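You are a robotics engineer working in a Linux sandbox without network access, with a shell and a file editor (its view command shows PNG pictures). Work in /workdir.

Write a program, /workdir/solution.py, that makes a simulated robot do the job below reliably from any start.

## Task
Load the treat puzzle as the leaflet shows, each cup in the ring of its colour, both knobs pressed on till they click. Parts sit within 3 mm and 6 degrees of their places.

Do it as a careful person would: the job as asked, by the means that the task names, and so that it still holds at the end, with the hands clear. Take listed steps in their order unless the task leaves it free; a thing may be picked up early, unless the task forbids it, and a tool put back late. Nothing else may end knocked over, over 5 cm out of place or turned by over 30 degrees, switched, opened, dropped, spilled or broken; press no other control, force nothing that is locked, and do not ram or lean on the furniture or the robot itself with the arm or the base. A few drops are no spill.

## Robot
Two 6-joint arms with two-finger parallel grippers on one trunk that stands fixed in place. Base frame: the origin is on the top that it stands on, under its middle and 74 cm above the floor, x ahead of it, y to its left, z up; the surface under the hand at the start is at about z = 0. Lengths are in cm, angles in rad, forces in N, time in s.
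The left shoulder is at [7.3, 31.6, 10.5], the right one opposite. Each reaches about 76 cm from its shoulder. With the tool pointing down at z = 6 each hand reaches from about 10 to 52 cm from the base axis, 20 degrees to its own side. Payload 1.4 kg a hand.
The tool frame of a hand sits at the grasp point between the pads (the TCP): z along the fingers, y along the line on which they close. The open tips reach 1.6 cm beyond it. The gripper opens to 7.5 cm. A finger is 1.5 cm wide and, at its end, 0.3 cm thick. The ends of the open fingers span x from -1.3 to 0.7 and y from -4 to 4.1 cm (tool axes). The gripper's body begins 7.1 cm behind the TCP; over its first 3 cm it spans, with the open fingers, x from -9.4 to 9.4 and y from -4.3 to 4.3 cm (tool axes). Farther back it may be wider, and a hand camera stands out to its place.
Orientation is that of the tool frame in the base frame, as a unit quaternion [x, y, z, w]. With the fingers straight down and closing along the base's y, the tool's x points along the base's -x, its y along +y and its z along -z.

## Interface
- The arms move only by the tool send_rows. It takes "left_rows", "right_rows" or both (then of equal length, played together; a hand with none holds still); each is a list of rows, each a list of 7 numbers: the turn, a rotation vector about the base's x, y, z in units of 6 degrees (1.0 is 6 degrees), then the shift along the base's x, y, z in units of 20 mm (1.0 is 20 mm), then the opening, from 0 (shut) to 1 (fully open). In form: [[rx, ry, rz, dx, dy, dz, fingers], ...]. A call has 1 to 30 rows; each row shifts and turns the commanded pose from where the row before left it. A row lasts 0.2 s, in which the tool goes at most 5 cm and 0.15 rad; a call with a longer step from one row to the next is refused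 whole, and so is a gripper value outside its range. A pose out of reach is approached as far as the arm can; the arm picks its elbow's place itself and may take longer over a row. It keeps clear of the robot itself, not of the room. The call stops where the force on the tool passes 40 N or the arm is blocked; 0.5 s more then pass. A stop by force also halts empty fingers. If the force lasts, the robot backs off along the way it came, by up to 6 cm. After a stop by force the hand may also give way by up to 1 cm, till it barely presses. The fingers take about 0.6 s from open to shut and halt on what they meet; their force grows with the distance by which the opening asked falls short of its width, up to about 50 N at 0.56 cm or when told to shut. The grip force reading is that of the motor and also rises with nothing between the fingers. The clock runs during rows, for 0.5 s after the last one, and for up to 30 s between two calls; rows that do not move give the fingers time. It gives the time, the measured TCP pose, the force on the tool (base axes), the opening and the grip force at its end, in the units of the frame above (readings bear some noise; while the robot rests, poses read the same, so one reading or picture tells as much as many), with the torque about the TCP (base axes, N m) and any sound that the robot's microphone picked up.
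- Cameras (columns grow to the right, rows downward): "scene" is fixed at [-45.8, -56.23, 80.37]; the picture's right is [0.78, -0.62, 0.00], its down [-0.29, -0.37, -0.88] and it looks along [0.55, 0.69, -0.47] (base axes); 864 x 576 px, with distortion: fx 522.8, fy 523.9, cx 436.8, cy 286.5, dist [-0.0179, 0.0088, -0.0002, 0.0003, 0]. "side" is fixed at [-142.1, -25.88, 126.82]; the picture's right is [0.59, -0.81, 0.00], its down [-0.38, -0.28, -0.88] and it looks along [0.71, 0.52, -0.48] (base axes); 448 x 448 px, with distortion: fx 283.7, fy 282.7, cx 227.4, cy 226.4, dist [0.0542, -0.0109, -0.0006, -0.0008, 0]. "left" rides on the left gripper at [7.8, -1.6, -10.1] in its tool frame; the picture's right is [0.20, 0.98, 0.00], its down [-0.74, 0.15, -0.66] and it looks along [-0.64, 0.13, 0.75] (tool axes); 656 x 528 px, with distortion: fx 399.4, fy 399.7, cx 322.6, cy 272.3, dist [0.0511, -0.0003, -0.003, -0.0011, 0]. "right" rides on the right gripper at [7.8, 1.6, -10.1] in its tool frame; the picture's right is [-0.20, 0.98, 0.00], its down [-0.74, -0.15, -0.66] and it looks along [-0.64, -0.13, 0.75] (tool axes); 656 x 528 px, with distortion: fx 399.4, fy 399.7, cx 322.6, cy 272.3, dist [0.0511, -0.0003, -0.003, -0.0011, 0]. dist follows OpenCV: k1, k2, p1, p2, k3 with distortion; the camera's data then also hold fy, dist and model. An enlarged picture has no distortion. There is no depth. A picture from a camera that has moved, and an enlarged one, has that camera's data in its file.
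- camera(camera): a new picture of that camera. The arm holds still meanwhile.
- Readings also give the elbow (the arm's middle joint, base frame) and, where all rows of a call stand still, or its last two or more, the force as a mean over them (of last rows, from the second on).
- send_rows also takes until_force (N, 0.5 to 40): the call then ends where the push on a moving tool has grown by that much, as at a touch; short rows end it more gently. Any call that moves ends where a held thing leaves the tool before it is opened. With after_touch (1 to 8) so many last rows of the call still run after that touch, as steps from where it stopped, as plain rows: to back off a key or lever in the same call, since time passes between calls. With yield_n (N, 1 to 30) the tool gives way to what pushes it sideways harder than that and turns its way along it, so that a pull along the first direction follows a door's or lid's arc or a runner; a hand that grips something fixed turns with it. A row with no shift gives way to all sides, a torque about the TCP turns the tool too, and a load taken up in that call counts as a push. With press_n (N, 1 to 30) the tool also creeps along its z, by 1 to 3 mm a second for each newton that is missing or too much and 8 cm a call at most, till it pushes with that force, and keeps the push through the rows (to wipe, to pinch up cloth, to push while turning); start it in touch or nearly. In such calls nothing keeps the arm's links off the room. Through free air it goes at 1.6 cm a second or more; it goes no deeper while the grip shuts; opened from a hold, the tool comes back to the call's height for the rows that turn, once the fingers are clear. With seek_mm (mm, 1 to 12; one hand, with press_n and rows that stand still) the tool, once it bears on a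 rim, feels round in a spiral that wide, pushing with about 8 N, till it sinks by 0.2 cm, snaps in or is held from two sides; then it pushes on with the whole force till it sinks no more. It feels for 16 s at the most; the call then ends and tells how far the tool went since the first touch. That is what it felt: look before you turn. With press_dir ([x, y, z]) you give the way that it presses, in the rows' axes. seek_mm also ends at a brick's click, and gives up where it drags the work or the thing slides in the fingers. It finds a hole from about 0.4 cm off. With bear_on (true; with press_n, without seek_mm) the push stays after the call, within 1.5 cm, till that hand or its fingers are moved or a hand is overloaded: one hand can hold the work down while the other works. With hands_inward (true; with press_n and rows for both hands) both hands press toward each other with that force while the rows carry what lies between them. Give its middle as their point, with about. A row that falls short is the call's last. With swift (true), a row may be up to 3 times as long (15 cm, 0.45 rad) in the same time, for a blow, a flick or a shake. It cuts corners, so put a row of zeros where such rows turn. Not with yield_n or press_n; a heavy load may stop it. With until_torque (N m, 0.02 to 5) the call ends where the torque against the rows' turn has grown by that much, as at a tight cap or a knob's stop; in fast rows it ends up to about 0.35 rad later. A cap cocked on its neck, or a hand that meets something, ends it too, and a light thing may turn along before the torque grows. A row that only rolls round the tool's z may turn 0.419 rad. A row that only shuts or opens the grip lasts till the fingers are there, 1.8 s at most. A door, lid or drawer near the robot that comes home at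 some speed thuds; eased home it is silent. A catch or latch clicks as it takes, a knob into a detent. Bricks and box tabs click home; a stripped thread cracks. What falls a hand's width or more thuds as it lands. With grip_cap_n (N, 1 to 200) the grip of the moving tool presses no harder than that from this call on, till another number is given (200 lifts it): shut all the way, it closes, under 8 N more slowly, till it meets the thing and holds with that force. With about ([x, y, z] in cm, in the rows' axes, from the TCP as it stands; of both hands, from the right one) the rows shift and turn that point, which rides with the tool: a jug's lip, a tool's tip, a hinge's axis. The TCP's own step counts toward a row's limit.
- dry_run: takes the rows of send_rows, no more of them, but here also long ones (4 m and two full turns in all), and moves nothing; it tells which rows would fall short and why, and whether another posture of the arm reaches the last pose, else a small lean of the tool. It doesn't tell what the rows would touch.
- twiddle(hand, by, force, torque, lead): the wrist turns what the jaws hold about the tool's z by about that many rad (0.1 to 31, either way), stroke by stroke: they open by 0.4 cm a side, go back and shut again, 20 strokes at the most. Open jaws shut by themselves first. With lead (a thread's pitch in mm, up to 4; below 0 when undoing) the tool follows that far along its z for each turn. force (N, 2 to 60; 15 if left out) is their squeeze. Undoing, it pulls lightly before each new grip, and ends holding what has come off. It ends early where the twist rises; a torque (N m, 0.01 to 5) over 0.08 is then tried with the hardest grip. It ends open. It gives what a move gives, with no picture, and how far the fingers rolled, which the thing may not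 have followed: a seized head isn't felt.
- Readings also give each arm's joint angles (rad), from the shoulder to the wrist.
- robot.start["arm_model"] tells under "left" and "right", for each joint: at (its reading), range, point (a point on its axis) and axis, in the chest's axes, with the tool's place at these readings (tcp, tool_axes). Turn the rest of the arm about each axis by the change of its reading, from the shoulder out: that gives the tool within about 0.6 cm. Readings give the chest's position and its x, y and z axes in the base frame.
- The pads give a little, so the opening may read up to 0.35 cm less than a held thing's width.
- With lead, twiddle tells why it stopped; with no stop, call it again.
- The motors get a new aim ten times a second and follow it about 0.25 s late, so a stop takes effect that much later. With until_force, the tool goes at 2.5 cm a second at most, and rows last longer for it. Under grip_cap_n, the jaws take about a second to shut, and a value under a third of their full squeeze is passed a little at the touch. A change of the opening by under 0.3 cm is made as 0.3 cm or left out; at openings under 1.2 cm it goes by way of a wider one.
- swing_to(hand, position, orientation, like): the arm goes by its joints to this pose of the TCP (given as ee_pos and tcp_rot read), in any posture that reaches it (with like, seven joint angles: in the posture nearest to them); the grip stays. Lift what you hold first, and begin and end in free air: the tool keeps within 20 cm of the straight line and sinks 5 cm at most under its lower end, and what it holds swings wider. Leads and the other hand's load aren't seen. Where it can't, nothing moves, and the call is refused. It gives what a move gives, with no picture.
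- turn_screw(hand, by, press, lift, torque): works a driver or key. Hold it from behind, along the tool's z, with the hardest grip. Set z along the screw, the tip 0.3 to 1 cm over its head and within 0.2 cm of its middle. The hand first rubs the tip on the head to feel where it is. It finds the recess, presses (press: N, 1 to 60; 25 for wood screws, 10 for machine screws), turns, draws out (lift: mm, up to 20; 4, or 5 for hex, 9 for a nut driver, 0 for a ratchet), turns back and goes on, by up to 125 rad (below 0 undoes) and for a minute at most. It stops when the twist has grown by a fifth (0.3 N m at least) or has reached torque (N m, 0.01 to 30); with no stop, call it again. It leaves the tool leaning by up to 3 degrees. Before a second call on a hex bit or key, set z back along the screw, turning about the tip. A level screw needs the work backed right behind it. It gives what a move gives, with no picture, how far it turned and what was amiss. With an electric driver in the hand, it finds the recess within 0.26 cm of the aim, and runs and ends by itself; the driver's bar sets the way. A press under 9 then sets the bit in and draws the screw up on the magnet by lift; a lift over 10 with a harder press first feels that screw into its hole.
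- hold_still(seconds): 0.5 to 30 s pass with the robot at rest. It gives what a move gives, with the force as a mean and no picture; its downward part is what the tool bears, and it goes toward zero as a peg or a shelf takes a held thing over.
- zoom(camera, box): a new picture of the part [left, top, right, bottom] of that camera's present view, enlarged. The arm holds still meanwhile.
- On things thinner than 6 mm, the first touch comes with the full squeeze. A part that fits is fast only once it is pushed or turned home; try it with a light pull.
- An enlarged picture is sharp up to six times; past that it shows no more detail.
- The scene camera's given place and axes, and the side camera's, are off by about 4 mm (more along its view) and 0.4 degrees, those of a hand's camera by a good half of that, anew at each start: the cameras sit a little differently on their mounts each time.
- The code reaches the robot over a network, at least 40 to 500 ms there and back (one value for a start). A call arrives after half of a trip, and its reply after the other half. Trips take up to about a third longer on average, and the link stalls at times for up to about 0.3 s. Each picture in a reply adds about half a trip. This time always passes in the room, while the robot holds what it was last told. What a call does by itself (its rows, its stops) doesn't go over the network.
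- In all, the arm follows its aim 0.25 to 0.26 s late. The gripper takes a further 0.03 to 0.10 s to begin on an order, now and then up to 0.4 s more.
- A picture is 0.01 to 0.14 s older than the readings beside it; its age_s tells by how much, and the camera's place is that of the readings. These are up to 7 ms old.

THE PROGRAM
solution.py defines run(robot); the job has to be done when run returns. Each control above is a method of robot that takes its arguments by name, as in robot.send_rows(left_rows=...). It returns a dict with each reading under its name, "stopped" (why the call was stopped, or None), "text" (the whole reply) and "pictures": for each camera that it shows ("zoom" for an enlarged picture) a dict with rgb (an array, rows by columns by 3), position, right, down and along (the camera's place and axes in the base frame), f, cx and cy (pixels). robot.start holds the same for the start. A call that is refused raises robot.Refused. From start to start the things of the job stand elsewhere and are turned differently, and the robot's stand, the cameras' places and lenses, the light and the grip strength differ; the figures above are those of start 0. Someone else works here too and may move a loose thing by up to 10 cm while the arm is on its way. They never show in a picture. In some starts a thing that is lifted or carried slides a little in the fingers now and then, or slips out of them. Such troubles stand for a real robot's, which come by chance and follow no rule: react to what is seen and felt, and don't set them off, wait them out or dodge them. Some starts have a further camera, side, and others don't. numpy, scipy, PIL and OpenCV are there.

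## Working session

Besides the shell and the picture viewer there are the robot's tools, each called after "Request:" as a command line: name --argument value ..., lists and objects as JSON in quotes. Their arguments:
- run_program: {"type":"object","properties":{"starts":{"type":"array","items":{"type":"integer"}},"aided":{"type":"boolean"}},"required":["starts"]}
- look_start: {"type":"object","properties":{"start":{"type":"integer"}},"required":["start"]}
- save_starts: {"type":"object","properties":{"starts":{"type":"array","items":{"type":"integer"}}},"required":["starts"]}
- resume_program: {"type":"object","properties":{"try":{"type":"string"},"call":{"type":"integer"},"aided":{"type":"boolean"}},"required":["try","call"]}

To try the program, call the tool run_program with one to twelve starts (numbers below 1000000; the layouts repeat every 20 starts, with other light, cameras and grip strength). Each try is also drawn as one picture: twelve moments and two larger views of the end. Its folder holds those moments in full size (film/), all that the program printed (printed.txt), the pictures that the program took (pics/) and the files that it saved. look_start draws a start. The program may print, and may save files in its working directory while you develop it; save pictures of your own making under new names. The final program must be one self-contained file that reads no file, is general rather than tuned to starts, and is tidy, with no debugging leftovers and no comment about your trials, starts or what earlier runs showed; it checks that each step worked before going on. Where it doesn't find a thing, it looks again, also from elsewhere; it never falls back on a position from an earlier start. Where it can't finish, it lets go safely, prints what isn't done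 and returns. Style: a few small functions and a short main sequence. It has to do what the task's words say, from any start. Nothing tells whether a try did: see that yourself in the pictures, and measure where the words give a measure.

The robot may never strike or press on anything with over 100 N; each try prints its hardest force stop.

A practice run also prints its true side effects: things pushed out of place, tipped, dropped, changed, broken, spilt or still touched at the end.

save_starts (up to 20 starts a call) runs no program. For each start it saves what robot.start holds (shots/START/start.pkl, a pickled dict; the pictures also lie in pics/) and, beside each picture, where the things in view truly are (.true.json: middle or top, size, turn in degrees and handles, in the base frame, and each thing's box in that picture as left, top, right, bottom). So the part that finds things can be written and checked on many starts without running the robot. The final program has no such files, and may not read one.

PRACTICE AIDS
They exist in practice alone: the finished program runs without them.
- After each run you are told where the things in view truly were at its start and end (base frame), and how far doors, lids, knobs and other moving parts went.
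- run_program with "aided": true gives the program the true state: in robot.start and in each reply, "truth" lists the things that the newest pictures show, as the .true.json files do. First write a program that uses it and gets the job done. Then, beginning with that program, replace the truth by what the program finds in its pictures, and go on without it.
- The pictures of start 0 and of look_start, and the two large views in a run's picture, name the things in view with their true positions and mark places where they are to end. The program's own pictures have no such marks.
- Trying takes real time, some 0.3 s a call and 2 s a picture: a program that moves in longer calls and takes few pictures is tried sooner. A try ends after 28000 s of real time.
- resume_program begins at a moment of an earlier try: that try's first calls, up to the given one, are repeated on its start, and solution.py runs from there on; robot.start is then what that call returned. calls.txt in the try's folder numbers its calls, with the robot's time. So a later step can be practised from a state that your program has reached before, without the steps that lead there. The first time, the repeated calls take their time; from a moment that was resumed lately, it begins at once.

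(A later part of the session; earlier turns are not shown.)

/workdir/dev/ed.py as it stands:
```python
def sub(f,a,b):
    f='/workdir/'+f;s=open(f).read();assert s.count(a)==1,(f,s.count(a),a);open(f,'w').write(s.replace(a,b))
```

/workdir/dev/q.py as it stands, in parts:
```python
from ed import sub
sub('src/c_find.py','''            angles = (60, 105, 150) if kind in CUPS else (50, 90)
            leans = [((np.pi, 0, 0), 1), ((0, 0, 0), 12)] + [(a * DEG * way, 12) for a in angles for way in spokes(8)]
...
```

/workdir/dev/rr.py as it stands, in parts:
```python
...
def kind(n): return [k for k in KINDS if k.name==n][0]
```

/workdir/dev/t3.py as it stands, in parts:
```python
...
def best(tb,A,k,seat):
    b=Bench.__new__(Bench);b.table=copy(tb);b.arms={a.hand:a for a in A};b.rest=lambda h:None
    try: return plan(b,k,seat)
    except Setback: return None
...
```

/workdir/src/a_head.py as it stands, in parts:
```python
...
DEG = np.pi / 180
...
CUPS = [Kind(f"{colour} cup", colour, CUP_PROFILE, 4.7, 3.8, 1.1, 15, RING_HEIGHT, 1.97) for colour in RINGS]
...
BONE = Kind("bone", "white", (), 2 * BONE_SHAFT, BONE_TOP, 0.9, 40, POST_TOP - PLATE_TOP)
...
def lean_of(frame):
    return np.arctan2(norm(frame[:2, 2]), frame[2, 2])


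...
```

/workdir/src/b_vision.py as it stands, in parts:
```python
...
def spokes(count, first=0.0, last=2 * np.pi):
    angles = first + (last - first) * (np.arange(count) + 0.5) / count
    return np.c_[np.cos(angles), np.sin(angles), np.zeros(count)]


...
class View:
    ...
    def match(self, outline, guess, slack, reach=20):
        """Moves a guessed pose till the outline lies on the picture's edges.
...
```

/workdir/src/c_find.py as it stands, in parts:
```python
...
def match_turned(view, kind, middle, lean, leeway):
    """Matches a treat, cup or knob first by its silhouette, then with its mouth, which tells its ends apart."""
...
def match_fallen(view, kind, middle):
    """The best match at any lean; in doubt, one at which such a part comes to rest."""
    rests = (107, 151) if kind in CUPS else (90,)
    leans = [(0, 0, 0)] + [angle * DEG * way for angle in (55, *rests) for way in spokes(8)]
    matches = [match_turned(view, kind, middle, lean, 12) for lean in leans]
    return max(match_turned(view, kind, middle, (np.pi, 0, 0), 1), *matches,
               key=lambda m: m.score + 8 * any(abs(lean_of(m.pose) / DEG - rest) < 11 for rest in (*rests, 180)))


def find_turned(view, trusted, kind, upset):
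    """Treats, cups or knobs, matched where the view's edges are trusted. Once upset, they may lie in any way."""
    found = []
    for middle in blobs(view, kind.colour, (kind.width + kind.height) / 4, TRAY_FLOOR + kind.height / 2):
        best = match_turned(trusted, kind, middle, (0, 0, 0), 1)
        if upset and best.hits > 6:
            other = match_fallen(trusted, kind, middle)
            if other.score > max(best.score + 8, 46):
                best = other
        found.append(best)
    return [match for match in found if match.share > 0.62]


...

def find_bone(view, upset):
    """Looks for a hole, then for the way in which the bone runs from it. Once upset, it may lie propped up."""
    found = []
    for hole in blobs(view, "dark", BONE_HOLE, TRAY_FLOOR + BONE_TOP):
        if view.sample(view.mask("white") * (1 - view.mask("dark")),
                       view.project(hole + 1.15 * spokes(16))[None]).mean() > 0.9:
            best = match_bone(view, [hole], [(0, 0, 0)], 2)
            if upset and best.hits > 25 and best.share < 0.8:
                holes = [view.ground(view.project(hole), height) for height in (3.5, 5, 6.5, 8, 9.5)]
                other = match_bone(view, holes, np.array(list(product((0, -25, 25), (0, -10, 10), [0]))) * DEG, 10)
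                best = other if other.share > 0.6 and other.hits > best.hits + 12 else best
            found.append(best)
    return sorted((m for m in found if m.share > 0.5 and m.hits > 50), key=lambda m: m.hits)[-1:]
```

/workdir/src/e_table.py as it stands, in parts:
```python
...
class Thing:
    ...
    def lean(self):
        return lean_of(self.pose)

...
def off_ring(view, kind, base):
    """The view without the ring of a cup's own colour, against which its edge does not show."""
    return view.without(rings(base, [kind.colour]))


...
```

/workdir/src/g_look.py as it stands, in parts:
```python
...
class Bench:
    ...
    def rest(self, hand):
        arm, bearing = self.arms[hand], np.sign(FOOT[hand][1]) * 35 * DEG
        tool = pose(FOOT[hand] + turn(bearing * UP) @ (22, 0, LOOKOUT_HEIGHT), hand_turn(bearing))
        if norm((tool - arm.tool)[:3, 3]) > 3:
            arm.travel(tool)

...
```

```bash
cd /workdir && cat src/e_table.py src/f_plan.py
```

```text
# ---------------------------------------------------------------- what lies where

@dataclass(eq=False)
class Thing:
    kind: Kind
    pose: np.ndarray

    @property
    def middle(self):
        return apply(self.pose, self.kind.height / 2 * UP)

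    @property
    def lean(self):
        return lean_of(self.pose)

    @property
    def fallen(self):
        return self.lean > 35 * DEG and self.kind is not BONE

    def points(self):
        return apply(self.pose, mesh_of(self.kind))

    def pieces(self):
        """Its points in convex groups."""
        along = mesh_of(self.kind)[:, 0]
        groups = (abs(along) <= BONE_NECK, along >= BONE_NECK, along <= -BONE_NECK)
        return [self.points()[group] for group in groups if group.any()]

    def pillars(self):
        """Upright cylinders (x, y, radius, top) that together cover it."""
        discs = [(0, 0, self.kind.width / 2)]
        if self.kind is BONE:
            discs = ([(x, 0, BONE_SHAFT) for x in range(-8, 9, 2)]
                     + [(x, y, 1.8) for x in (-9.3, 9.3) for y in (-1.6, 1.6)])
        top = self.points()[:, 2].max()
        return [(*apply(self.pose, (x, y, self.kind.height / 2))[:2], radius, top) for x, y, radius in discs]


def rings(base, colours=RINGS):
    return [Thing(RING, base @ pose((*RINGS[colour], PLATE_TOP))) for colour in colours if colour in RINGS]


def off_ring(view, kind, base):
    """The view without the ring of a cup's own colour, against which its edge does not show."""
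    return view.without(rings(base, [kind.colour]))


class Table:
    """What the cameras have shown so far."""

    def __init__(self):
        self.todo = list(STEPS)
        self.base, self.base_lost = None, True
        self.middle = np.array([WORK_FRONT - 10, 0.0, 0.0])
        self.loose, self.vacated = [], []   # parts still to fit, and parts as they stood when taken
        self.upset = None                   # the kind of part that may have fallen over
        self.failures = []                  # the tool's poses at setbacks
        self.unseen = self.grid(13)         # the places that the present round of searching has left

    def fitted(self, base):
        return [Thing(kind, base @ pose(seat)) for kind, seat in STEPS if (kind, seat) not in self.todo]

    def of_kind(self, kind, near=None, within=2.5):
        return [thing for thing in self.loose
                if thing.kind is kind and (near is None or apart(thing.middle, near) < within)]

    def stock_of(self, kind):
        """Where to begin looking for such a part."""
        return next((old.middle for old in self.vacated if old.kind is kind), self.middle)

    def grid(self, step):
        """Places all over the work area, apart from those where the robot stands."""
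        places = [np.array([x, y, 2.0]) for x in np.arange(50, 0, -step)
                  for y in self.middle[1] + step * np.arange(-(42 // step), 42 // step + 1)]
        return [place for place in places if all(apart(place, foot) > 7 for foot in (*FOOT.values(), 0))]

    def on_base(self, thing):
        return (abs(apply(inv(self.base), thing.middle)[:2]) < PLATE_HALF).all()

    def match_base(self, view, guess, slack, reach):
        """Matches the base as it looks with the parts fitted so far."""
        fitted = self.fitted(np.eye(4))
        pillars = np.reshape([pillar for thing in fitted for pillar in thing.pillars()], (-1, 4))

        def outline(eye):
            covered = any(thing.kind is BONE for thing in fitted)
            return [(colour, points[(seen := in_sight(points, eye, pillars))], tangents[seen])
                    for colour, points, tangents in base_outline(eye) + (cover_outline(eye) if covered else [])]
        return view.match(outline, guess, slack, reach)

    def note_base(self, arm, view):
        """The base's pose as this picture shows it, or None."""
        if np.sum(view.mask("teal") * view.clear) < 3000:
            return None
        matches = []
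        for guess, least in [(guess_base(view), 80)] + [(self.base, 45)] * (self.base is not None):
            match = self.match_base(view, guess, slack(1 if arm.sightings else 3, 3, 1, 1), 45)
            say("   base", match.hits, round(float(match.share), 2))  #DEV
            matches += [match] * int(match.hits > least and match.share > 0.55)
        if not matches:
            return None
        best = max(matches, key=lambda match: match.hits)
        if best.hits > 180 or (best.hits > 110 and not arm.sightings):
            arm.learn_level(best.pose)
        base = view.correct(arm.tool) @ best.pose
        if self.base is None:
            self.middle = base[:3, 3]
            self.unseen = self.grid(13)
        self.base, self.base_lost = pose((*base[:2, 3], 0), turn(heading(base[:, 0]) * UP)), False
        return base

    def loose_in(self, view, base):
        """The parts in a picture that are not fitted yet; one may have dropped into the next seat."""
        expected = [Thing(kind, base @ pose(seat)) for kind, seat in self.todo[:1]] + self.of_kind(BONE)
        matches = [(off_ring(view, thing.kind, base).match(outline_of(thing.kind), thing.pose, slack(3, 3, 1, 1), 32),
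                    thing.kind) for thing in expected]
        matches = [(match, kind) for match, kind in matches if match.share > 0.55]
        for kind in dict(self.todo):
            found = (find_bone(view, kind is self.upset) if kind is BONE
                     else find_turned(view, off_ring(view, kind, base), kind, kind is self.upset))
            matches += [(match, kind) for match in found]
        seen = []
        for match, kind in sorted(matches, key=lambda pair: -pair[0].share):
            thing = Thing(kind, match.pose)
            ray = thing.middle - view.camera[:3, 3]
            known = seen + [other for other in self.fitted(base) if other.kind is kind]
            if (match.hits > (20 if kind in CUPS and self.on_base(thing) else 36)
                    and -1.5 < thing.middle[2] < 8 and norm(ray) < 40
                    and all(norm(np.cross(ray, other.middle - thing.middle)) > 1.1 * norm(ray) for other in known)):
                seen.append(thing)
        return seen

    def check_fitted(self, view, base):
        """Reopens a step whose part has gone, so that what lay under it shows."""
        fitted = self.fitted(base)
        for thing, step in zip(fitted, [step for step in STEPS if step not in self.todo]):
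            pixels = view.project(thing.middle + 0.7 * spokes(12))[None]
            under = view.mask("teal") + view.mask("mint") * (thing.kind in CUPS)
            covers = [other for other in fitted if other.middle[2] > thing.middle[2] + 0.4]
            if view.sample(under * view.without(covers).clear, pixels).mean() > 0.8:
                self.todo = sorted([step, *self.todo], key=STEPS.index)
                raise Setback(f"a {thing.kind.name} has left its seat")

    def note(self, arm, view):
        """Takes in all that a picture shows, and gives the base's pose in it, or None."""
        base = self.note_base(arm, view)
        if self.base is None:
            return None
        if base is not None:
            self.check_fitted(view, base)
        seen = self.loose_in(view, self.base if base is None else base)

        def outdated(old):
            return (any(new.kind is old.kind and (old.kind in (BONE, *CUPS) or apart(new.middle, old.middle) < 2.5)
                        for new in seen)
                    or old.kind is not BONE and view.shows(old.middle))

        self.loose = [old for old in self.loose if not outdated(old)] + seen
        self.unseen = [place for place in self.unseen if not view.shows(place)]
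        say("   seen", arm.hand, " ".join(f"{t.kind.name[:4]}{t.pose[:3, 3].round(1)}" + (f"L{t.pose[2, 2]:.2f}" * int(t.pose[2, 2] < .99)) for t in seen))  #DEV
        return base

    def pillars(self, but=None):
        """All that the hand could run into, as upright cylinders (x, y, radius, top)."""
        rim = np.array([(1, 1, 0), (-1, 1, 0), (-1, -1, 0), (1, -1, 0), (1, 1, 0)]) * (np.r_[PLATE_HALF, 0] - 2)
        discs = [(place, 2, PLATE_TOP) for place in polyline("", rim, 40)[1]]
        discs += [((x, 0, 0), POST_RADIUS, POST_TOP) for x in (-POST_X, POST_X)]
        things = self.loose + self.fitted(self.base) + rings(self.base)
        return np.array([(*apply(self.base, place)[:2], radius, top) for place, radius, top in discs]
                        + [pillar for thing in things if thing is not but for pillar in thing.pillars()])

    def spots_for(self, thing):
        """Free, level poses in which it can be put down: where parts as wide have stood."""
        stood = self.vacated + [thing] * (thing.kind is BONE and not self.on_base(thing))
        spots = [old.pose @ pose((along, 0, 0)) for old in stood if old.kind.width > thing.kind.width - 0.3
                 for along in ((-6, -3, 0, 3, 6) if old.kind is BONE else (0,))]
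        return [spot for spot in spots[:5 if thing.kind is BONE else 10]
                if clearance(Thing(thing.kind, spot).points(), self.pillars(but=thing)) > 0.7]


# ---------------------------------------------------------------- choosing a grip

@dataclass
class Carry:
    """A way to move a thing: the tool's poses to take it and to put it, as (cost, pose), the best first."""
    thing: Thing
    arm: Arm
    takes: list
    puts: list
    extra: float
    direct: bool = True     # to its seat

    @property
    def take(self):
        return self.takes[0][1]

    @property
    def put(self):
        return self.puts[0][1]

    @property
    def cost(self):
        return self.takes[0][0] + self.puts[0][0] + self.extra


@cache
def gripper_points(opening):
    """Points all over the fingers and the underside of the gripper's body, in tool axes."""
    points = [(x, y, -7.1) for x in np.linspace(-9.4, 9.4, 15) for y in np.linspace(-4.3, 4.3, 7)]
    for z in np.linspace(-6, TIP, 12):
        edge, thickness = -0.62 - 0.88 * (TIP - z), np.interp(z, FINGER[:3, 2], FINGER[:3, 1])
        points += [(edge + k * (0.7 - edge), side * (opening / 2 + k * thickness), z)
                   for k in np.linspace(0, 1, 6) for side in (-1, 1)]
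    return np.array(points)


def clearance(points, pillars):
    aside = norm(points[:, None, :2] - pillars[:, :2], axis=2) - pillars[:, 2]
    return np.maximum(aside, 2 * (points[:, None, 2] - pillars[:, 3])).min()


def awkwardness(arm, tool, kind, pillars):
    """How near a pose comes to the joints' limits, to other things and to unknown ground beyond them."""
    room = min(arm.leeway(tool), arm.leeway(shifted(tool, 4.5 * UP)))
    points = apply(tool, gripper_points(kind.opening))
    if room < 0.04 or points[:, 2].min() < -1.5:
        return np.inf
    pillars = pillars[norm(pillars[:, :2] - apply(tool, TIP * UP)[:2], axis=1) > 1]
    ahead = (points[:, 0] - 0.6 * points[:, 2]).max() - max(pillars[:, 0].max(), tool[0, 3], WORK_FRONT)
    return (10 * max(1.2 - clearance(points, pillars), 0) ** 2 + 30 * max(0.35 - room, 0) ** 2
            + 0.2 * max(2.5 - arm.shoulder_room(tool), 0) ** 2
            + 0.3 * max(ahead - 1, 0) + 0.15 * abs(joints_at(arm.hand, tool)[5]))


def cheapest_first(options):
    return sorted(options, key=lambda option: option[0])


def rated(table, arm, thing, tools, facing=None):
    """The tool poses that are in reach, as (cost, pose), the best first."""
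    options, pillars = [], table.pillars(but=thing)
    for tool in tools:
        cost = awkwardness(arm, tool, thing.kind, pillars)
        cost += sum(apart(old[:3, 3], tool[:3, 3]) < 3 and norm(turn_between(old, tool)) < 0.3
                    for old in table.failures)
        if facing is not None:
            cost += 0.04 * (facing - tool[:3, 3])[:2] @ tool[:2, 0]
        if cost < np.inf:
            options.append((cost, tool))
    return cheapest_first(options)


def all_round(frame, grip, kind):
    return [frame @ pose(rotation=turn(spin * DEG * UP)) @ grip for spin in range(0, 360, 180 if kind is BONE else 15)]


def pads_at(place, bearing, tilt):
    return pose(place, hand_turn(bearing, tilt)) @ pose((PAD - TIP) * UP)


def carries(table, arms, thing, goal):
    """The ways to take a standing thing to a goal."""
    kind, tilts = thing.kind, np.array([0, -8, -16, -24, -31, 8, 16]) * DEG
    offsets = (-3.7, -5.2, 0, 3) if kind is BONE else (0,)      # at the first, the camera sees both holes
    for arm, tilt, offset in product(arms, tilts, offsets):
        grip = pads_at((offset, 0, kind.tips + PAD + 0.55 * abs(tilt)), 0, tilt)
        takes = rated(table, arm, thing, all_round(thing.pose, grip, kind))
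        puts = takes and rated(table, arm, thing, all_round(goal, grip, kind), table.base[:3, 3])
        if puts:
            yield Carry(thing, arm, takes, puts, 10 * tilt ** 2 + 0.1 * abs(offset - offsets[0]))


def tipped_puts(table, arm, thing, take, tilt):
    """The rated poses to put a fallen thing down with the hand at another tilt: on its foot, or on its side."""
    put = pads_at((0, 0, 0), 0, tilt)
    tipped = Thing(thing.kind, put @ inv(take) @ thing.pose)
    put, lean = shifted(put, -tipped.points()[:, 2].min() * UP), tipped.lean / DEG
    if not (lean < 35 or 85 < lean < 112):
        return []
    tools = [tool for spot in table.spots_for(thing) for tool in all_round(spot, put, thing.kind)[::2]]
    if tipped.fallen:       # the wrist can lean over its top end only if that does not point away from the arm
        tools = [tool for tool in tools
                 if (tool @ inv(take) @ thing.pose)[:2, 2] @ (tool[:3, 3] - FOOT[arm.hand])[:2] < (5 if tilt else -15)]
    extra = 6 + abs(lean - min(thing.lean / DEG, 100)) / 15 if tipped.fallen else (lean / 18) ** 2
    return [(cost + extra, tool) for cost, tool in rated(table, arm, thing, tools)]


def rightings(table, arms, thing):
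    """The ways to tip a fallen thing back: the hand takes it leaning one way and puts it leaning the other."""
    tilts = np.array([0, -0.5, 0.5, -0.8, 0.8, -1, 1]) * (45 if thing.kind in CUPS else 37) * DEG
    skews = np.arange(-90, 90, 15) if thing.lean > 170 * DEG else (0, -20, 20)
    for arm, side, tilt in product(arms, (0, np.pi), tilts):
        def grip(skew):
            return pads_at(thing.middle + 0.1 * UP, heading(thing.pose[:, 2]) + side + skew * DEG, tilt)

        takes = [(cost + 1.5 * bool(skew), tool)
                 for skew in skews for cost, tool in rated(table, arm, thing, [grip(skew)])]
        for other in tilts[tilts * tilt <= 0]:
            if takes and (puts := tipped_puts(table, arm, thing, grip(0), other)):
                yield Carry(thing, arm, cheapest_first(takes), puts, tilt ** 2 + other ** 2, direct=False)
```

```bash
cd /workdir && cat src/g_look.py src/h_steps.py
```

```text
# ---------------------------------------------------------------- looking round

class Stuck(Exception):
    """The job cannot be finished."""


class Bench:
    """Both arms and what they know of the table."""

    def __init__(self, robot):
        self.arms, self.table = {hand: Arm(robot, hand) for hand in FOOT}, Table()
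        self.arm = self.arms["left"]        # the one at work

    def rest(self, hand):
        arm, bearing = self.arms[hand], np.sign(FOOT[hand][1]) * 35 * DEG
        tool = pose(FOOT[hand] + turn(bearing * UP) @ (22, 0, LOOKOUT_HEIGHT), hand_turn(bearing))
        if norm((tool - arm.tool)[:3, 3]) > 3:
            arm.travel(tool)

    def use(self, hand):
        """Gives an arm, with the other one out of its way."""
        self.rest("left" if hand == "right" else "right")
        self.arm = self.arms[hand]
        return self.arm


def lookouts(table, arm, place, aside):
    """Poses over the work area from which a hand's camera sees a place."""
    for distance, angle, tilt in product((4, 12, 20), (0, 0.6, -0.6, 1.2, -1.2), (0, -15 * DEG)):
        bearing = heading(place - FOOT[arm.hand]) + aside + angle
        spot = (*place[:2], LOOKOUT_HEIGHT) - turn(bearing * UP) @ (distance, 0, 0)
        tool = pose(spot, hand_turn(bearing, tilt))
        if (13 < spot[0] < WORK_FRONT and abs(spot - table.middle)[1] < 36 and apart(spot, FOOT[arm.hand]) > 17
                and (distance > 4 or not tilt) and arm.leeway(tool) > 0.06):
            yield tool


def look_at(bench, place, aside=0.0, hands=tuple(FOOT)):
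    for hand in sorted(hands, key=lambda hand: apart(place, FOOT[hand])):
        for tool in islice(lookouts(bench.table, bench.arms[hand], place, aside), 5):
            arm = bench.use(hand)
            if arm.can_pass(tool):
                arm.travel(tool, OPEN)
                say("LOOK", hand, place[:2], tool[:2, 3])  #DEV
                bench.table.note(arm, view := arm.look())
                return view


def search(bench, name, found, near):
    """Looks over the table from near to far, and again from other sides, till found() holds."""
    table, asides = bench.table, [0.0, 0.0, 0.5, -0.5]
    while not found():
        if not table.unseen:
            table.unseen, asides = table.grid(6), asides[1:]
            if not asides:
                raise Stuck(f"no {name} found")
        place = table.unseen.pop(np.argmin([apart(place, near) for place in table.unseen]))
        look_at(bench, place, asides[0])


def find_base(bench):
    """Finds the base, and shows it to each hand so that both know which way is level."""
    table = bench.table
    search(bench, "base", lambda: not table.base_lost, table.middle)
    for hand, aside in product(FOOT, (0, 0.4, -0.4)):
        if not bench.arms[hand].sightings:
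            look_at(bench, table.base[:3, 3], aside, [hand])


def inspect(bench):
    """Looks at every fitted part, so that one that has gone is noticed."""
    places = [thing.middle for thing in bench.table.fitted(bench.table.base)] + [bench.table.base[:3, 3]]
    while places:
        if view := look_at(bench, places.pop()):
            places = [place for place in places if not view.shows(place)]


# ---------------------------------------------------------------- taking and putting down

def drawn_back(tool):
    """The pose from which the camera has a good view of a grip."""
    return lifted(tool @ pose(-6.5 * UP))


def beyond(tool, depth):
    """A pose that much deeper, with room for the cameras to shift it toward the robot."""
    return shifted(tool, (-0.5, 0, 0)) @ pose(depth * UP)


def choose(bench, options):
    """The best carry that an arm can really go, or None. Poses that are blocked are struck off."""
    while options := [carry for carry in options if carry.takes and carry.puts]:
        carry = min(options, key=lambda carry: carry.cost)
        arm, depth = bench.use(carry.arm.hand), PRESS_DEPTH if carry.thing.kind is KNOB else 0.6
        if not arm.can_pass(drawn_back(carry.take), carry.take, beyond(carry.take, 0.3)):
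            del carry.takes[0]
        elif not arm.can_pass(lifted(carry.take), lifted(carry.put), beyond(carry.put, depth)):
            del carry.puts[0]
        else:
            return carry


def relays(bench, thing, goal):
    """The ways to put a thing down where it can be taken on to its goal."""
    table, arms = bench.table, bench.arms.values()
    for spot in [spot for spot in table.spots_for(thing) if apart(spot[:3, 3], thing.middle) > 2]:
        if onward := choose(bench, carries(table, arms, Thing(thing.kind, spot), goal)):
            for carry in carries(table, arms, thing, spot):
                yield replace(carry, extra=carry.extra + onward.cost + 1, direct=False)


def plan(bench, kind, seat):
    """The best carry for a step: straight to the seat, or else to where the part can be taken better."""
    table, arms, goal = bench.table, bench.arms.values(), bench.table.base @ pose(seat)
    things = [thing for thing in table.of_kind(kind) if table.on_base(thing)] or table.of_kind(kind)
    options = [carry for thing in things if not thing.fallen for carry in carries(table, arms, thing, goal)]
    if (best := choose(bench, options)) and best.cost < 3:
        return best
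    for thing in things:
        options += rightings(table, arms, thing) if thing.fallen else relays(bench, thing, goal)
    if best := choose(bench, options):
        return best
    table.loose = [thing for thing in table.loose if thing not in things]
    raise Setback(f"no way to take the {kind.name}")


def spun_like(frame, like, kind):
    """The same pose of a part, turned about its own axis till its y runs as the other's does."""
    spin = heading(frame[:3, :3].T @ like[:3, 1]) - np.pi / 2
    return frame @ pose(rotation=turn((np.round(spin / np.pi) * np.pi if kind is BONE else spin) * UP))


def hover(table, arm, thing, tool):
    """Goes over a thing and looks at it again, as it may have been moved."""
    arm.travel(drawn_back(tool), thing.kind.opening)
    table.note(arm, arm.look())
    if thing in table.loose:
        table.loose.remove(thing)
    near = table.of_kind(thing.kind, thing.middle)
    if not near:
        raise Setback(f"the {thing.kind.name} is not where it was seen")
    return min(near, key=lambda other: apart(other.middle, thing.middle))


def take(table, arm, thing, tool):
    kind, grip = thing.kind, inv(spun_like(thing.pose, tool, thing.kind)) @ tool
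    planned = awkwardness(arm, tool, kind, table.pillars(but=thing))
    thing = hover(table, arm, thing, tool)
    thing.pose = spun_like(thing.pose, tool, kind)
    if (awkwardness(arm, thing.pose @ grip, kind, table.pillars(but=thing)) > planned + 3
            or norm(turn_between(tool, thing.pose @ grip)) > 15 * DEG or not arm.can_pass(thing.pose @ grip)):
        raise Setback(f"the {kind.name} needs another grip")
    along_pads = UP - tool[2, 1] * tool[:3, 1]
    for height in (kind.height - kind.tips + 0.9, 0.3):
        arm.settle(shifted(thing.pose @ grip, height * along_pads), within=0.15)
        match = off_ring(arm.look(), kind, table.base).match(outline_of(kind), thing.pose, slack(0.5, 1, 0.4, 0.4))
        say("   pick", 10 * (match.pose - thing.pose)[:3, 3], match.hits, round(match.share, 2))  #DEV
        if match.share < 0.45:
            raise Setback(f"the {kind.name} has moved")
        thing.pose = match.pose
    arm.settle(thing.pose @ grip, within=0.1, tries=2)
    say("   open", 10 * (arm.tool - thing.pose @ grip)[:3, 3], arm.gap)  #DEV
    arm.shut(kind.squeeze)
    say("   shut", 10 * (arm.tool - thing.pose @ grip)[:3, 3], arm.gap)  #DEV
    if abs(arm.gap - kind.width) > 0.6:
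        raise Setback(f"the fingers missed the {kind.name}")
    held = inv(arm.tool) @ thing.pose
    squared = pose(held[:3, 3] * (1, 0, 1), turn(swing(held[:3, 1], np.eye(3)[1])) @ held[:3, :3])
    arm.held, arm.parking = Thing(kind, squared), arm.tool
    table.loose.remove(thing)
    if thing.lean < 4 * DEG and not table.on_base(thing):
        table.vacated.append(thing)
    arm.move(shifted(arm.tool, UP), pace=0.2)


def put_down(arm):
    """Lowers the held part till it stands: at its parking place, or as near to it as the arm gets."""
    with suppress(Setback):
        arm.travel(arm.parking)
        arm.settle(shifted(arm.parking, 0.8 * UP), within=0.3)
    if arm.held:
        with suppress(Setback):
            arm.lower(shifted(arm.tool, (TIP - arm.tool[2, 3]) * UP))


def let_go(arm):
    arm.open(arm.gap + 1.1)
    arm.move(lifted(arm.tool), pace=0.3)
    arm.open(OPEN)


# ---------------------------------------------------------------- fitting a part

def in_hand(arm):
    if not arm.held:
        raise Setback("the part has slipped")
    return Thing(arm.held.kind, arm.tool @ arm.held.pose)


def survey(table, arm, seat):
    """From over the seat, measures how the part lies in the fingers, and gives the base's pose."""
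    view, part, expected = arm.look(), in_hand(arm), apply(table.base, seat)
    kept = view.match(outline_of(part.kind), part.pose, slack(0.3, 0.5, 0.05, 0.05), 5)
    slid = view.match(outline_of(part.kind), part.pose, np.array([DEG, 8 * DEG, DEG, 0.5, 0.05, 0.7]), 32)
    best = slid if slid.share > 0.5 and slid.hits > 1.4 * kept.hits + 3 else kept
    say("   held", 10 * (inv(part.pose) @ best.pose)[:3, 3], turn_vector((inv(part.pose) @ best.pose)[:3, :3]) / DEG, kept.hits, slid.hits, round(best.share, 2), "SLID" * (best is slid))  #DEV
    if best.share < 0.3:
        raise Setback(f"the {part.kind.name} has turned in the fingers")
    arm.held.pose = inv(view.tool) @ best.pose
    base = table.note(arm, view.without([in_hand(arm)]))
    table.base_lost = base is None
    if table.base_lost or apart(apply(base, seat), expected) > 3:
        raise Setback("the base is not where it was seen")
    if table.of_kind(part.kind, apply(base, seat)):
        raise Setback(f"a {part.kind.name} is in the way")
    return base


def sight(table, view, base, part, doubt=1):
    """The base's pose in a picture from close by."""
    match = table.match_base(view.without([part]), base, doubt * slack(0.5, 0.7, 0.3, 0.3), 20)
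    say("   sight", match.hits, round(match.share, 2), 10 * (match.pose - base)[:3, 3])  #DEV
    if match.hits < 25 or match.share < 0.4:
        raise Setback("the base has moved")
    return match.pose


def offset(part, goal):
    """The part's pose in the frame of its goal."""
    return inv(spun_like(goal, part.pose, part.kind)) @ part.pose


def tool_for(arm, goal):
    """The tool's pose that brings the held part to the goal."""
    return spun_like(goal, arm.tool, arm.held.kind) @ inv(arm.held.pose)


def line_up(table, arm, base, seat):
    """Brings the held part right over its seat, just clear of the rim or post."""
    over = pose(seat + (arm.held.kind.entry + 0.3) * UP)
    arm.settle(tool_for(arm, base @ shifted(over, 0.3 * UP)), within=0.15)
    for attempt in range(8):
        base = sight(table, arm.look(), base, in_hand(arm))
        truth_check(in_hand(arm), base)  #DEV
        miss = offset(in_hand(arm), base @ over)[:3, 3]
        say("   miss", 10 * miss)  #DEV
        if norm(miss * (1, 1, 0.2)) < 0.08 + 0.01 * attempt:
            return base
        arm.settle(tool_for(arm, base @ over), within=0.06)
    raise Setback(f"the {arm.held.kind.name} does not line up")


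def insert(table, arm, base, seat):
    """Lowers the lined-up part into its seat, and tells whether it is home."""
    kind, goal = arm.held.kind, base @ pose(seat)
    arm.clicked = False
    arm.lower(tool_for(arm, goal))
    if kind.profile is not TREAT_PROFILE and offset(in_hand(arm), goal)[2, 3] > 0.6 * kind.entry:
        arm.press([10], seek_mm=5)
    if kind is KNOB:
        arm.press([12, 16, 20, 24, 27, 30, 30, 30])
        return arm.clicked
    miss = offset(in_hand(arm), sight(table, arm.look(), base, in_hand(arm)) @ pose(seat))[:3, 3]
    say("   seated?", 10 * miss)  #DEV
    return norm(miss[:2]) < 0.3 and miss[2] < min(0.8 * kind.entry, 0.4)


def confirm(table, arm, kind, seat):
    """Sees that the part has stayed in its seat."""
    view = arm.look()
    base = sight(table, view, table.base, Thing(kind, table.base @ pose(seat)), 3)
    match = off_ring(view, kind, base).match(outline_of(kind), base @ pose(seat), slack(0.5, 1, 0.3, 0.03), 8)
    say("RESULT", kind.name, 10 * (inv(base @ pose(seat)) @ match.pose)[:3, 3], match.hits, round(match.share, 2))  #DEV
    truth_check(Thing(kind, match.pose), base)  #DEV
    if match.share < 0.4 or apart(match.pose[:3, 3], apply(base, seat)) > 0.4:
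        raise Setback(f"the {kind.name} has not stayed in its seat")


def fit(table, arm, seat, tool):
    kind = arm.held.kind
    for _ in range(2):
        arm.travel(tool)
        base = line_up(table, arm, survey(table, arm, seat), seat)
        if insert(table, arm, base, seat):
            with suppress(Setback):
                let_go(arm)
            return None if kind is KNOB else confirm(table, arm, kind, seat)
    raise Setback(f"the {kind.name} does not go in")


# ---------------------------------------------------------------- the job

def clear_hand(arm):
    """Puts back what the hand still holds, and lifts it clear."""
    if arm.held:
        put_down(arm)
    let_go(arm)


def recover(bench):
    """Empties the hand, and looks at how things lie now."""
    clear_hand(bench.arm)
    bench.table.unseen = bench.table.grid(13)
    bench.table.note(bench.arm, bench.arm.look())


def advance(bench, kind, seat, near):
    """Finds a step's part and moves it: into its seat, or else to where it can be taken better."""
    table = bench.table
    if table.base_lost:
        find_base(bench)
    search(bench, kind.name, lambda: table.of_kind(kind), table.stock_of(kind) if near is None else near)
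    carry = plan(bench, kind, seat)
    say("PLAN", kind.name, carry.direct, carry.arm.hand, round(carry.cost, 1), "tilt", round(np.arcsin(carry.take[2, 0]) / DEG), carry.take[:3, 3], round(heading(-carry.take[:, 0]) / DEG), carry.put[:3, 3], round(heading(-carry.put[:, 0]) / DEG), "tilt", round(np.arcsin(carry.put[2, 0]) / DEG))  #DEV
    arm = bench.use(carry.arm.hand)
    take(table, arm, carry.thing, carry.take)
    if not carry.direct:
        arm.parking = carry.put
        return
    fit(table, arm, seat, carry.put)
    table.todo.remove((kind, seat))
    if not table.todo or table.todo[0][0] is BONE:
        inspect(bench)


def load(bench):
    """Works through the leaflet, and tries a step again after a setback."""
    table, tries = bench.table, Counter()
    while table.todo:
        step = kind, seat = table.todo[0]
        if (again := tries[step]) == ATTEMPTS:
            raise Stuck(f"the {kind.name} could not be fitted")
        tries[step] += 1
        try:
            if again:
                recover(bench)
            advance(bench, kind, seat, bench.arm.tool[:3, 3] if again else None)
        except (Setback, bench.arm.robot.Refused) as setback:
            say("SETBACK", setback)  #DEV
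            print(f"Trying again: {setback}")
            table.failures.append(bench.arm.tool)


def run(robot):
    robot = _Spy(robot)  #DEV
    bench = Bench(robot)
    try:
        load(bench)
        print("The puzzle is loaded.")
    except Stuck as reason:
        print(f"Stopped: {reason}. Not fitted:", ", ".join(kind.name for kind, _ in bench.table.todo))
    for hand, arm in bench.arms.items():
        with suppress(Setback, robot.Refused):
            clear_hand(arm)
            bench.rest(hand)
```

```bash
cd /workdir/dev && cat v1.py v2.py rr.py hooks.py x_drop.py build.sh; ls ../runs | tail -30; ls ../runs/026_start40 ../runs/024_start203
```

```text
"""v1.py RUN kind from to: found lean against the true tilt, in views with the hand high and empty"""
from rr import *
import sys,time
for spec in sys.argv[1:]:
    run,name,a,b=spec.split(',');kd=[k for k in KINDS if k.name.startswith(name)][0];o=[];t0=time.time();c=0
    for n,k in runviews(run).items():
        if not int(a)<=n<=int(b) or k['held'] or k['tool'][2,3]<9: continue
        v=view(k);T=[t for t in k['truth'] if ('hiding' if kd in CUPS else kd.name) in t['name']];F=find(v,v,kd);c+=1
        for t in T:
            f=[m for m in F if apart(Thing(kd,m.pose).middle,np.array(t['centre']))<3.5]
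            if f:
                m=min(f,key=lambda m:apart(Thing(kd,m.pose).middle,np.array(t['centre'])));th=Thing(kd,m.pose)
                if t['tilt']>15 or th.lean>.2: o.append(f"{n}:{t['tilt']}/{th.lean/DEG:.0f},h{heading(m.pose[:,2])/DEG:.0f},s{m.score:.0f}"+'!!'*int(abs(th.lean/DEG-t['tilt'])>15))
            elif t['tilt']>15 and v.shows(np.array(t['centre'])): o.append(f"{n}:{t['tilt']}/MISS")
    print(spec,f'{(time.time()-t0)/max(c,1):.1f}s',' '.join(o),flush=True)
"""false leans in normal runs, for the kind of the step at hand"""
from rr import *
import sys,re
for run in sys.argv[1:]:
    K=runviews(run);L=open(f'../runs/{run}/log.txt').read();P=[(int(a),b) for a,b in re.findall(r'#(\d+) \d+s PLAN (.*?) (?:True|False)',L)];S_=[int(a) for a in re.findall(r'#(\d+) \d+s +seen',L)];o=[];c=0;low=[]
    for n in S_:
        nm=[b for a,b in P if a<n+8]
        if not nm or nm[-1]=='bone' or K[n]['held']: continue
        kd=kind(nm[-1]);v=view(K[n])
        for m in find(v,v,kd):
            th=Thing(kd,m.pose)
            if m.hits>36 and -1.5<th.middle[2]<8 and norm(th.middle-v.camera[:3,3])<40:
                c+=1
                if th.lean>.1: u=match_turned(v,kd,th.middle,(0,0,0),1);o.append(f'{n}:{kd.colour}{th.middle.round()} {th.lean/DEG:.0f} s{m.score:.0f}/{u.score:.0f}')
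    print(run,c,o,flush=True)
from util import *
import os
def runviews(d):
    if not os.path.isdir(f'/workdir/runs/{d}/pics'): return pickle.load(open(f'/workdir/kept/{d}/k.pkl','rb'))
    d='/workdir/runs/'+d
    K=pickle.load(open(d+'/keep.pkl','rb'));fs=[f for f in sorted(glob.glob(d+'/pics/*.png'),key=lambda f:int(os.path.basename(f).split('_')[0])) if not os.path.basename(f).startswith('000')]
    fs=[f for f in fs if f.endswith(('left.png','right.png'))]
    if K[0]['n']<0: fs=fs[len(fs)-len(K):]
    for k,f in zip(K,fs): k['f']=f
    return {k['n']:k for k in K if 'f' in k}
@cache
def casts(d,h):
    W=[];fs=sorted(glob.glob(d+f'/*_{h}.png'))
    for f in fs[::max(1,len(fs)//9)]:
        a=cv2.imread(f)[:250:3,::3,::-1].reshape(-1,3)/255;p=a[(a.min(1)>.79*a.max(1))&(a.max(1)>.4)]
        if len(p)>100: w=np.median(p,0);W.append(w/w.mean())
    return W
def view(k): return View(load(k['f']),k['tool'],k['mount'],list(casts(os.path.dirname(k['f']),k['hand'])),k['gap'])
def kind(n): return [k for k in KINDS if k.name==n][0]

# ================= dev hooks
import pickle as _pk, time as _time
np.set_printoptions(precision=1,suppress=True,linewidth=200)
_L=[];_TR={};_T=[0];_N=[0]
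def say(*a):
    with open('log.txt','a') as f: print(f'#{_N[0]} {_T[0]:.0f}s',*a,file=f)
class _Spy:
    def __init__(s,r): s._r=r; s.start=r.start; s.Refused=r.Refused; s._tr(r.start)
    def _tr(s,r):
        t=r.get('truth')
        if t: _TR['now']=[x for x in (t['things'] if isinstance(t,dict) else t) if 'yaw' in x]
    def __getattr__(s,n):
        f=getattr(s._r,n)
        def g(**k):
            _N[0]+=1
            try: r=f(**k)
            except s._r.Refused as e: say('REFUSED',n,e); raise
            _T[0]=r.get('t',_T[0]); s._tr(r)
            if n not in('camera','zoom','dry_run'):
                x=[l for l in r['text'].split('\n') if not l.startswith(('t:','left_','right_','chest','left joints','right joints','stops so far'))]
                if x or r['stopped']: say('NOTE',n,[l[:110] for l in x])
            if n=='dry_run' and 'fall short' in r['text']: say('DRY',r['text'][:130])
            return r
        return g
def strain(arm):
    d=(arm.aim-arm.reading)[:3,3]
    if norm(d)>1.5: say('   STRAIN',10*d,arm.force)
_K=[]
def keep(arm):
    _K.append(dict(n=_N[0],hand=arm.hand,tool=arm.tool,mount=arm.mount,gap=arm.gap,truth=_TR.get('now'),held=arm.held and (arm.held.kind.name,arm.held.pose.copy())));_pk.dump(_K,open('keep.pkl','wb'))
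def truth_check(part,base):
    T=_TR.get('now') or []
    b=[t for t in T if t['name']=='puzzle base'];key='hiding' if 'cup' in part.kind.name else part.kind.name
    c=[t for t in T if key in t['name']]
    if b and c:
        B=pose([*b[0]['centre'][:2],0],turn(UP*b[0]['yaw']*DEG));m=apply(inv(base),part.middle)
        t=min(c,key=lambda t:norm(apply(inv(B),t['centre'])-m));say('      truth: est-true mm',10*(m-apply(inv(B),t['centre'])),'tilt',t['tilt'],'base',b[0]['centre'][:2],b[0]['yaw'])

Table.done=property(lambda s:STEPS.index(s.todo[0]) if s.todo else 14,lambda s,v:setattr(s,'todo',list(STEPS[v:])))
def find(v,t,k): return find_bone(v,True) if k is BONE else find_turned(v,t,k,True)

# ---- practice only: let parts fall on the way, to exercise the recovery
_fit=fit;_D=set();_R=[]
def fit(table,arm,seat,tool):
    if not _R: _R.append(np.random.default_rng(int(abs(arm.reading[:3,3].sum())*1000)))
    rng=_R[0]
    if table.done not in _D:
        _D.add(table.done)
        if rng.random()<(.15 if table.done<7 else .8 if table.done==7 else .6):
            aims=arm.path((lifted(arm.tool),lifted(tool)),1);k=int(rng.integers(2,len(aims)));aims=(aims+[aims[-1]]*3)[:k+3];name=arm.held.kind.name
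            if len(aims)>30: arm.send(aims[:-30]);aims=aims[-30:]
            rows=arm.rows(aims)
            for r in rows[arm.hand+'_rows'][-3:]: r[6]=min(1,(arm.gap+1.0)/OPEN)
            arm.held=None;arm.opening=r[6]*OPEN;arm.read(arm.robot.send_rows(**rows));arm.regain_aim();say('DROP',name,arm.tool[:3,3])
            raise Setback('test drop of the '+name)
    return _fit(table,arm,seat,tool)
_note=Table.note
def _n(s,arm,view):
    b=_note(s,arm,view)
    if s.done in _D and s.todo and not arm.held:
        k=STEPS[s.done][0];key='hiding' if k in CUPS else k.name
        say('      TRUE',[(t['centre'],t['tilt']) for t in _TR.get('now') or [] if key in t['name'] and all(apart(np.array(t['centre']),f.middle)>1.6 for f in s.fitted(s.base))])
    return b
Table.note=_n
ATTEMPTS=12
#!/bin/bash
# usage: build.sh [extra files...]  -> solution.py ; without extras: final build
cd /workdir
if [ $# = 0 ]; then cat src/[a-y]_*.py | grep -v '#DEV$' > solution.py; else cat src/[a-y]_*.py "$@" > solution.py; fi
python3 -m py_compile solution.py
018_start102
018_start108
018_start110
018_start111
018_start112
018_start114
018_start118
019_start34
020_start34
021_start34
022_start11
022_start12
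022_start14
022_start18
023_start18
024_start203
024_start205
024_start207
024_start209
024_start213
024_start214
024_start216
024_start218
025_start118
026_start40
026_start42
026_start44
026_start46
026_start48
026_start52
../runs/024_start203:
calls.txt
film
film.png
keep.pkl
log.txt
pics
printed.txt
solution.py

../runs/026_start40:
calls.txt
film
film.png
keep.pkl
log.txt
pics
printed.txt
solution.py
```

```bash
cd /workdir/dev && grep -h -A1 'DROP.*treat' ../runs/026*/log.txt | head -30; for r in ../runs/026*; do echo $r; grep -n 'DROP' $r/log.txt | cut -c1-60; done; (time python3 v2.py 024_start203 024_start209) 2>&1 | cut -c1-3000
```

```text
#100 150s DROP liver treat [34.4 29.9 10. ]
#100 150s SETBACK test drop of the liver treat
--
#238 421s DROP mint treat [24.6 17.1 10.2]
#238 421s SETBACK test drop of the mint treat
../runs/026_start40
233:#293 405s DROP bone [35.  -6.5 10.4]
289:#378 518s DROP red cup [34.9 21.3  9.8]
../runs/026_start42
230:#281 396s DROP bone [20.2  9.6 10.5]
293:#372 513s DROP red cup [19.6  2.2 10.3]
396:#510 704s DROP purple cup [ 22.1 -17.9  10.5]
437:#567 782s DROP knob [24.  19.9 10.1]
478:#623 857s DROP knob [21.8  7.4 10.4]
../runs/026_start44
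75:#100 150s DROP liver treat [34.4 29.9 10. ]
244:#306 447s DROP bone [34.6 13.  10.9]
../runs/026_start46
256:#309 490s DROP bone [36.  11.7 10.1]
306:#371 585s DROP red cup [30.4 15.6 10.3]
557:#672 1120s DROP blue cup [34.9 23.9 10.5]
644:#782 1326s DROP purple cup [37.5 18.  10.4]
727:#899 1540s DROP knob [24.8 46.  10.1]
765:#951 1619s DROP knob [33.9 29.1 10.2]
../runs/026_start48
199:#238 421s DROP mint treat [24.6 17.1 10.2]
251:#306 540s DROP bone [23.8  2.2 10.6]
../runs/026_start52
238:#294 488s DROP bone [30.7  3.2 10.6]
502:#620 1014s DROP knob [28.8 14.2 10.1]
024_start203 38 ['123:mint[40. 42.  2.] 60 s55/39', '227:mint[37. 20.  3.] 79 s62/52', '271:mint[23.  9.  3.] 48 s71/28', '271:mint[36.  9.  3.] 80 s68/51', '274:mint[36. 19.  3.] 69 s66/49', '277:mint[23. 18.  4.] 42 s69/55', '277:mint[36. 18.  3.] 73 s66/58', '277:mint[36.  8.  3.] 63 s63/55', '484:blue[36. 18.  4.] 120 s58/29']
024_start209 35 ['17:liver[40. 36.  2.] 82 s65/53', '145:mint[34. 33.  1.] 60 s68/58', '284:mint[25. 16.  3.] 69 s69/56', '284:mint[26.  3.  2.] 48 s62/45', '287:mint[16.  3.  4.] 46 s63/56', '290:mint[17. 16.  3.] 49 s72/49']

real	0m34.:00s
user	0m35.179s
sys	0m0.248s
```

```bash
cd /workdir/dev && cat ed.py && python3 - <<'E'
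from ed import *
sub('src/c_find.py','''    """The best match at any lean; in doubt, one at which such a part comes to rest."""
    rests = (107, 151) if kind in CUPS else (90,)
    leans = [(0, 0, 0)] + [angle * DEG * way for angle in (55, *rests) for way in spokes(8)]
    matches = [match_turned(view, kind, middle, lean, 12) for lean in leans]
    return max(match_turned(view, kind, middle, (np.pi, 0, 0), 1), *matches,
               key=lambda m: m.score + 8 * any(abs(lean_of(m.pose) / DEG - rest) < 11 for rest in (*rests, 180)))
''','''    """The best match at any lean. One at which the part would not rest by itself needs a mouth to prove it."""
    def resting(match):
        return any(abs(lean_of(match.pose) / DEG - rest) < 11 for rest in (*rests, 180))

    rests = (107, 151) if kind in CUPS else (90,)
    leans = [(0, 0, 0)] + [angle * DEG * way for angle in (55, *rests) for way in spokes(8)]
    matches = [match_turned(view, kind, middle, lean, 12) for lean in leans]
    return max([match_turned(view, kind, middle, (np.pi, 0, 0), 1)] + [m for m in matches if kind.mouth or resting(m)],
               key=lambda match: match.score + 8 * resting(match))
''')
sub('src/c_find.py','''def find_turned(view, trusted, kind, upset):
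    """Treats, cups or knobs, matched where the view's edges are trusted. Once upset, they may lie in any way."""''','''def find_turned(view, trusted, kind, thorough):
    """Treats, cups or knobs, matched where the view's edges are trusted. A thorough search finds fallen ones, too."""''')
sub('src/c_find.py','if upset and best.hits > 6:','if thorough and best.hits > 6 and (kind.mouth or best.share < 0.8):')
sub('src/c_find.py','''def find_bone(view, upset):
    """Looks for a hole, then for the way in which the bone runs from it. Once upset, it may lie propped up."""''','''def find_bone(view, thorough):
    """Looks for a hole, then for the way in which the bone runs from it: level, or if thorough also propped up."""''')
sub('src/c_find.py','if upset and best.hits > 25','if thorough and best.hits > 25')
sub('src/e_table.py','''        self.upset = None                   # the kind of part that may have fallen over
''','')
sub('src/e_table.py','''            found = (find_bone(view, kind is self.upset) if kind is BONE
                     else find_turned(view, off_ring(view, kind, base), kind, kind is self.upset))
''','''            needed = kind is self.todo[0][0]
            found = find_bone(view, needed) if kind is BONE else find_turned(view, off_ring(view, kind, base), kind, needed)
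''')
E
./build.sh dev/hooks.py; (python3 v2.py 024_start203 024_start209 024_start205 024_start207 > /tmp/o1 2>&1 & python3 v2.py 024_start213 024_start214 024_start216 024_start218 > /tmp/o2 2>&1; wait); cat /tmp/o1 /tmp/o2 | cut -c1-1500
```

```text
def sub(f,a,b):
    f='/workdir/'+f;s=open(f).read();assert s.count(a)==1,(f,s.count(a),a);open(f,'w').write(s.replace(a,b))
024_start203 38 ['271:mint[36.  9.  3.] 80 s68/51', '484:blue[36. 18.  4.] 120 s58/29']
024_start209 35 ['290:mint[17. 17.  3.] 82 s63/49']
024_start205 39 ['537:orange[19. 11.  6.] 24 s62/51']
024_start207 39 ['261:mint[35. 10.  3.] 79 s60/51']
024_start213 38 []
024_start214 28 ['400:blue[21. 16.  1.] 175 s52/37', '400:blue[31. 16.  2.] 51 s60/8', '559:orange[18. 24.  6.] 15 s59/50']
024_start216 30 []
024_start218 25 []
```

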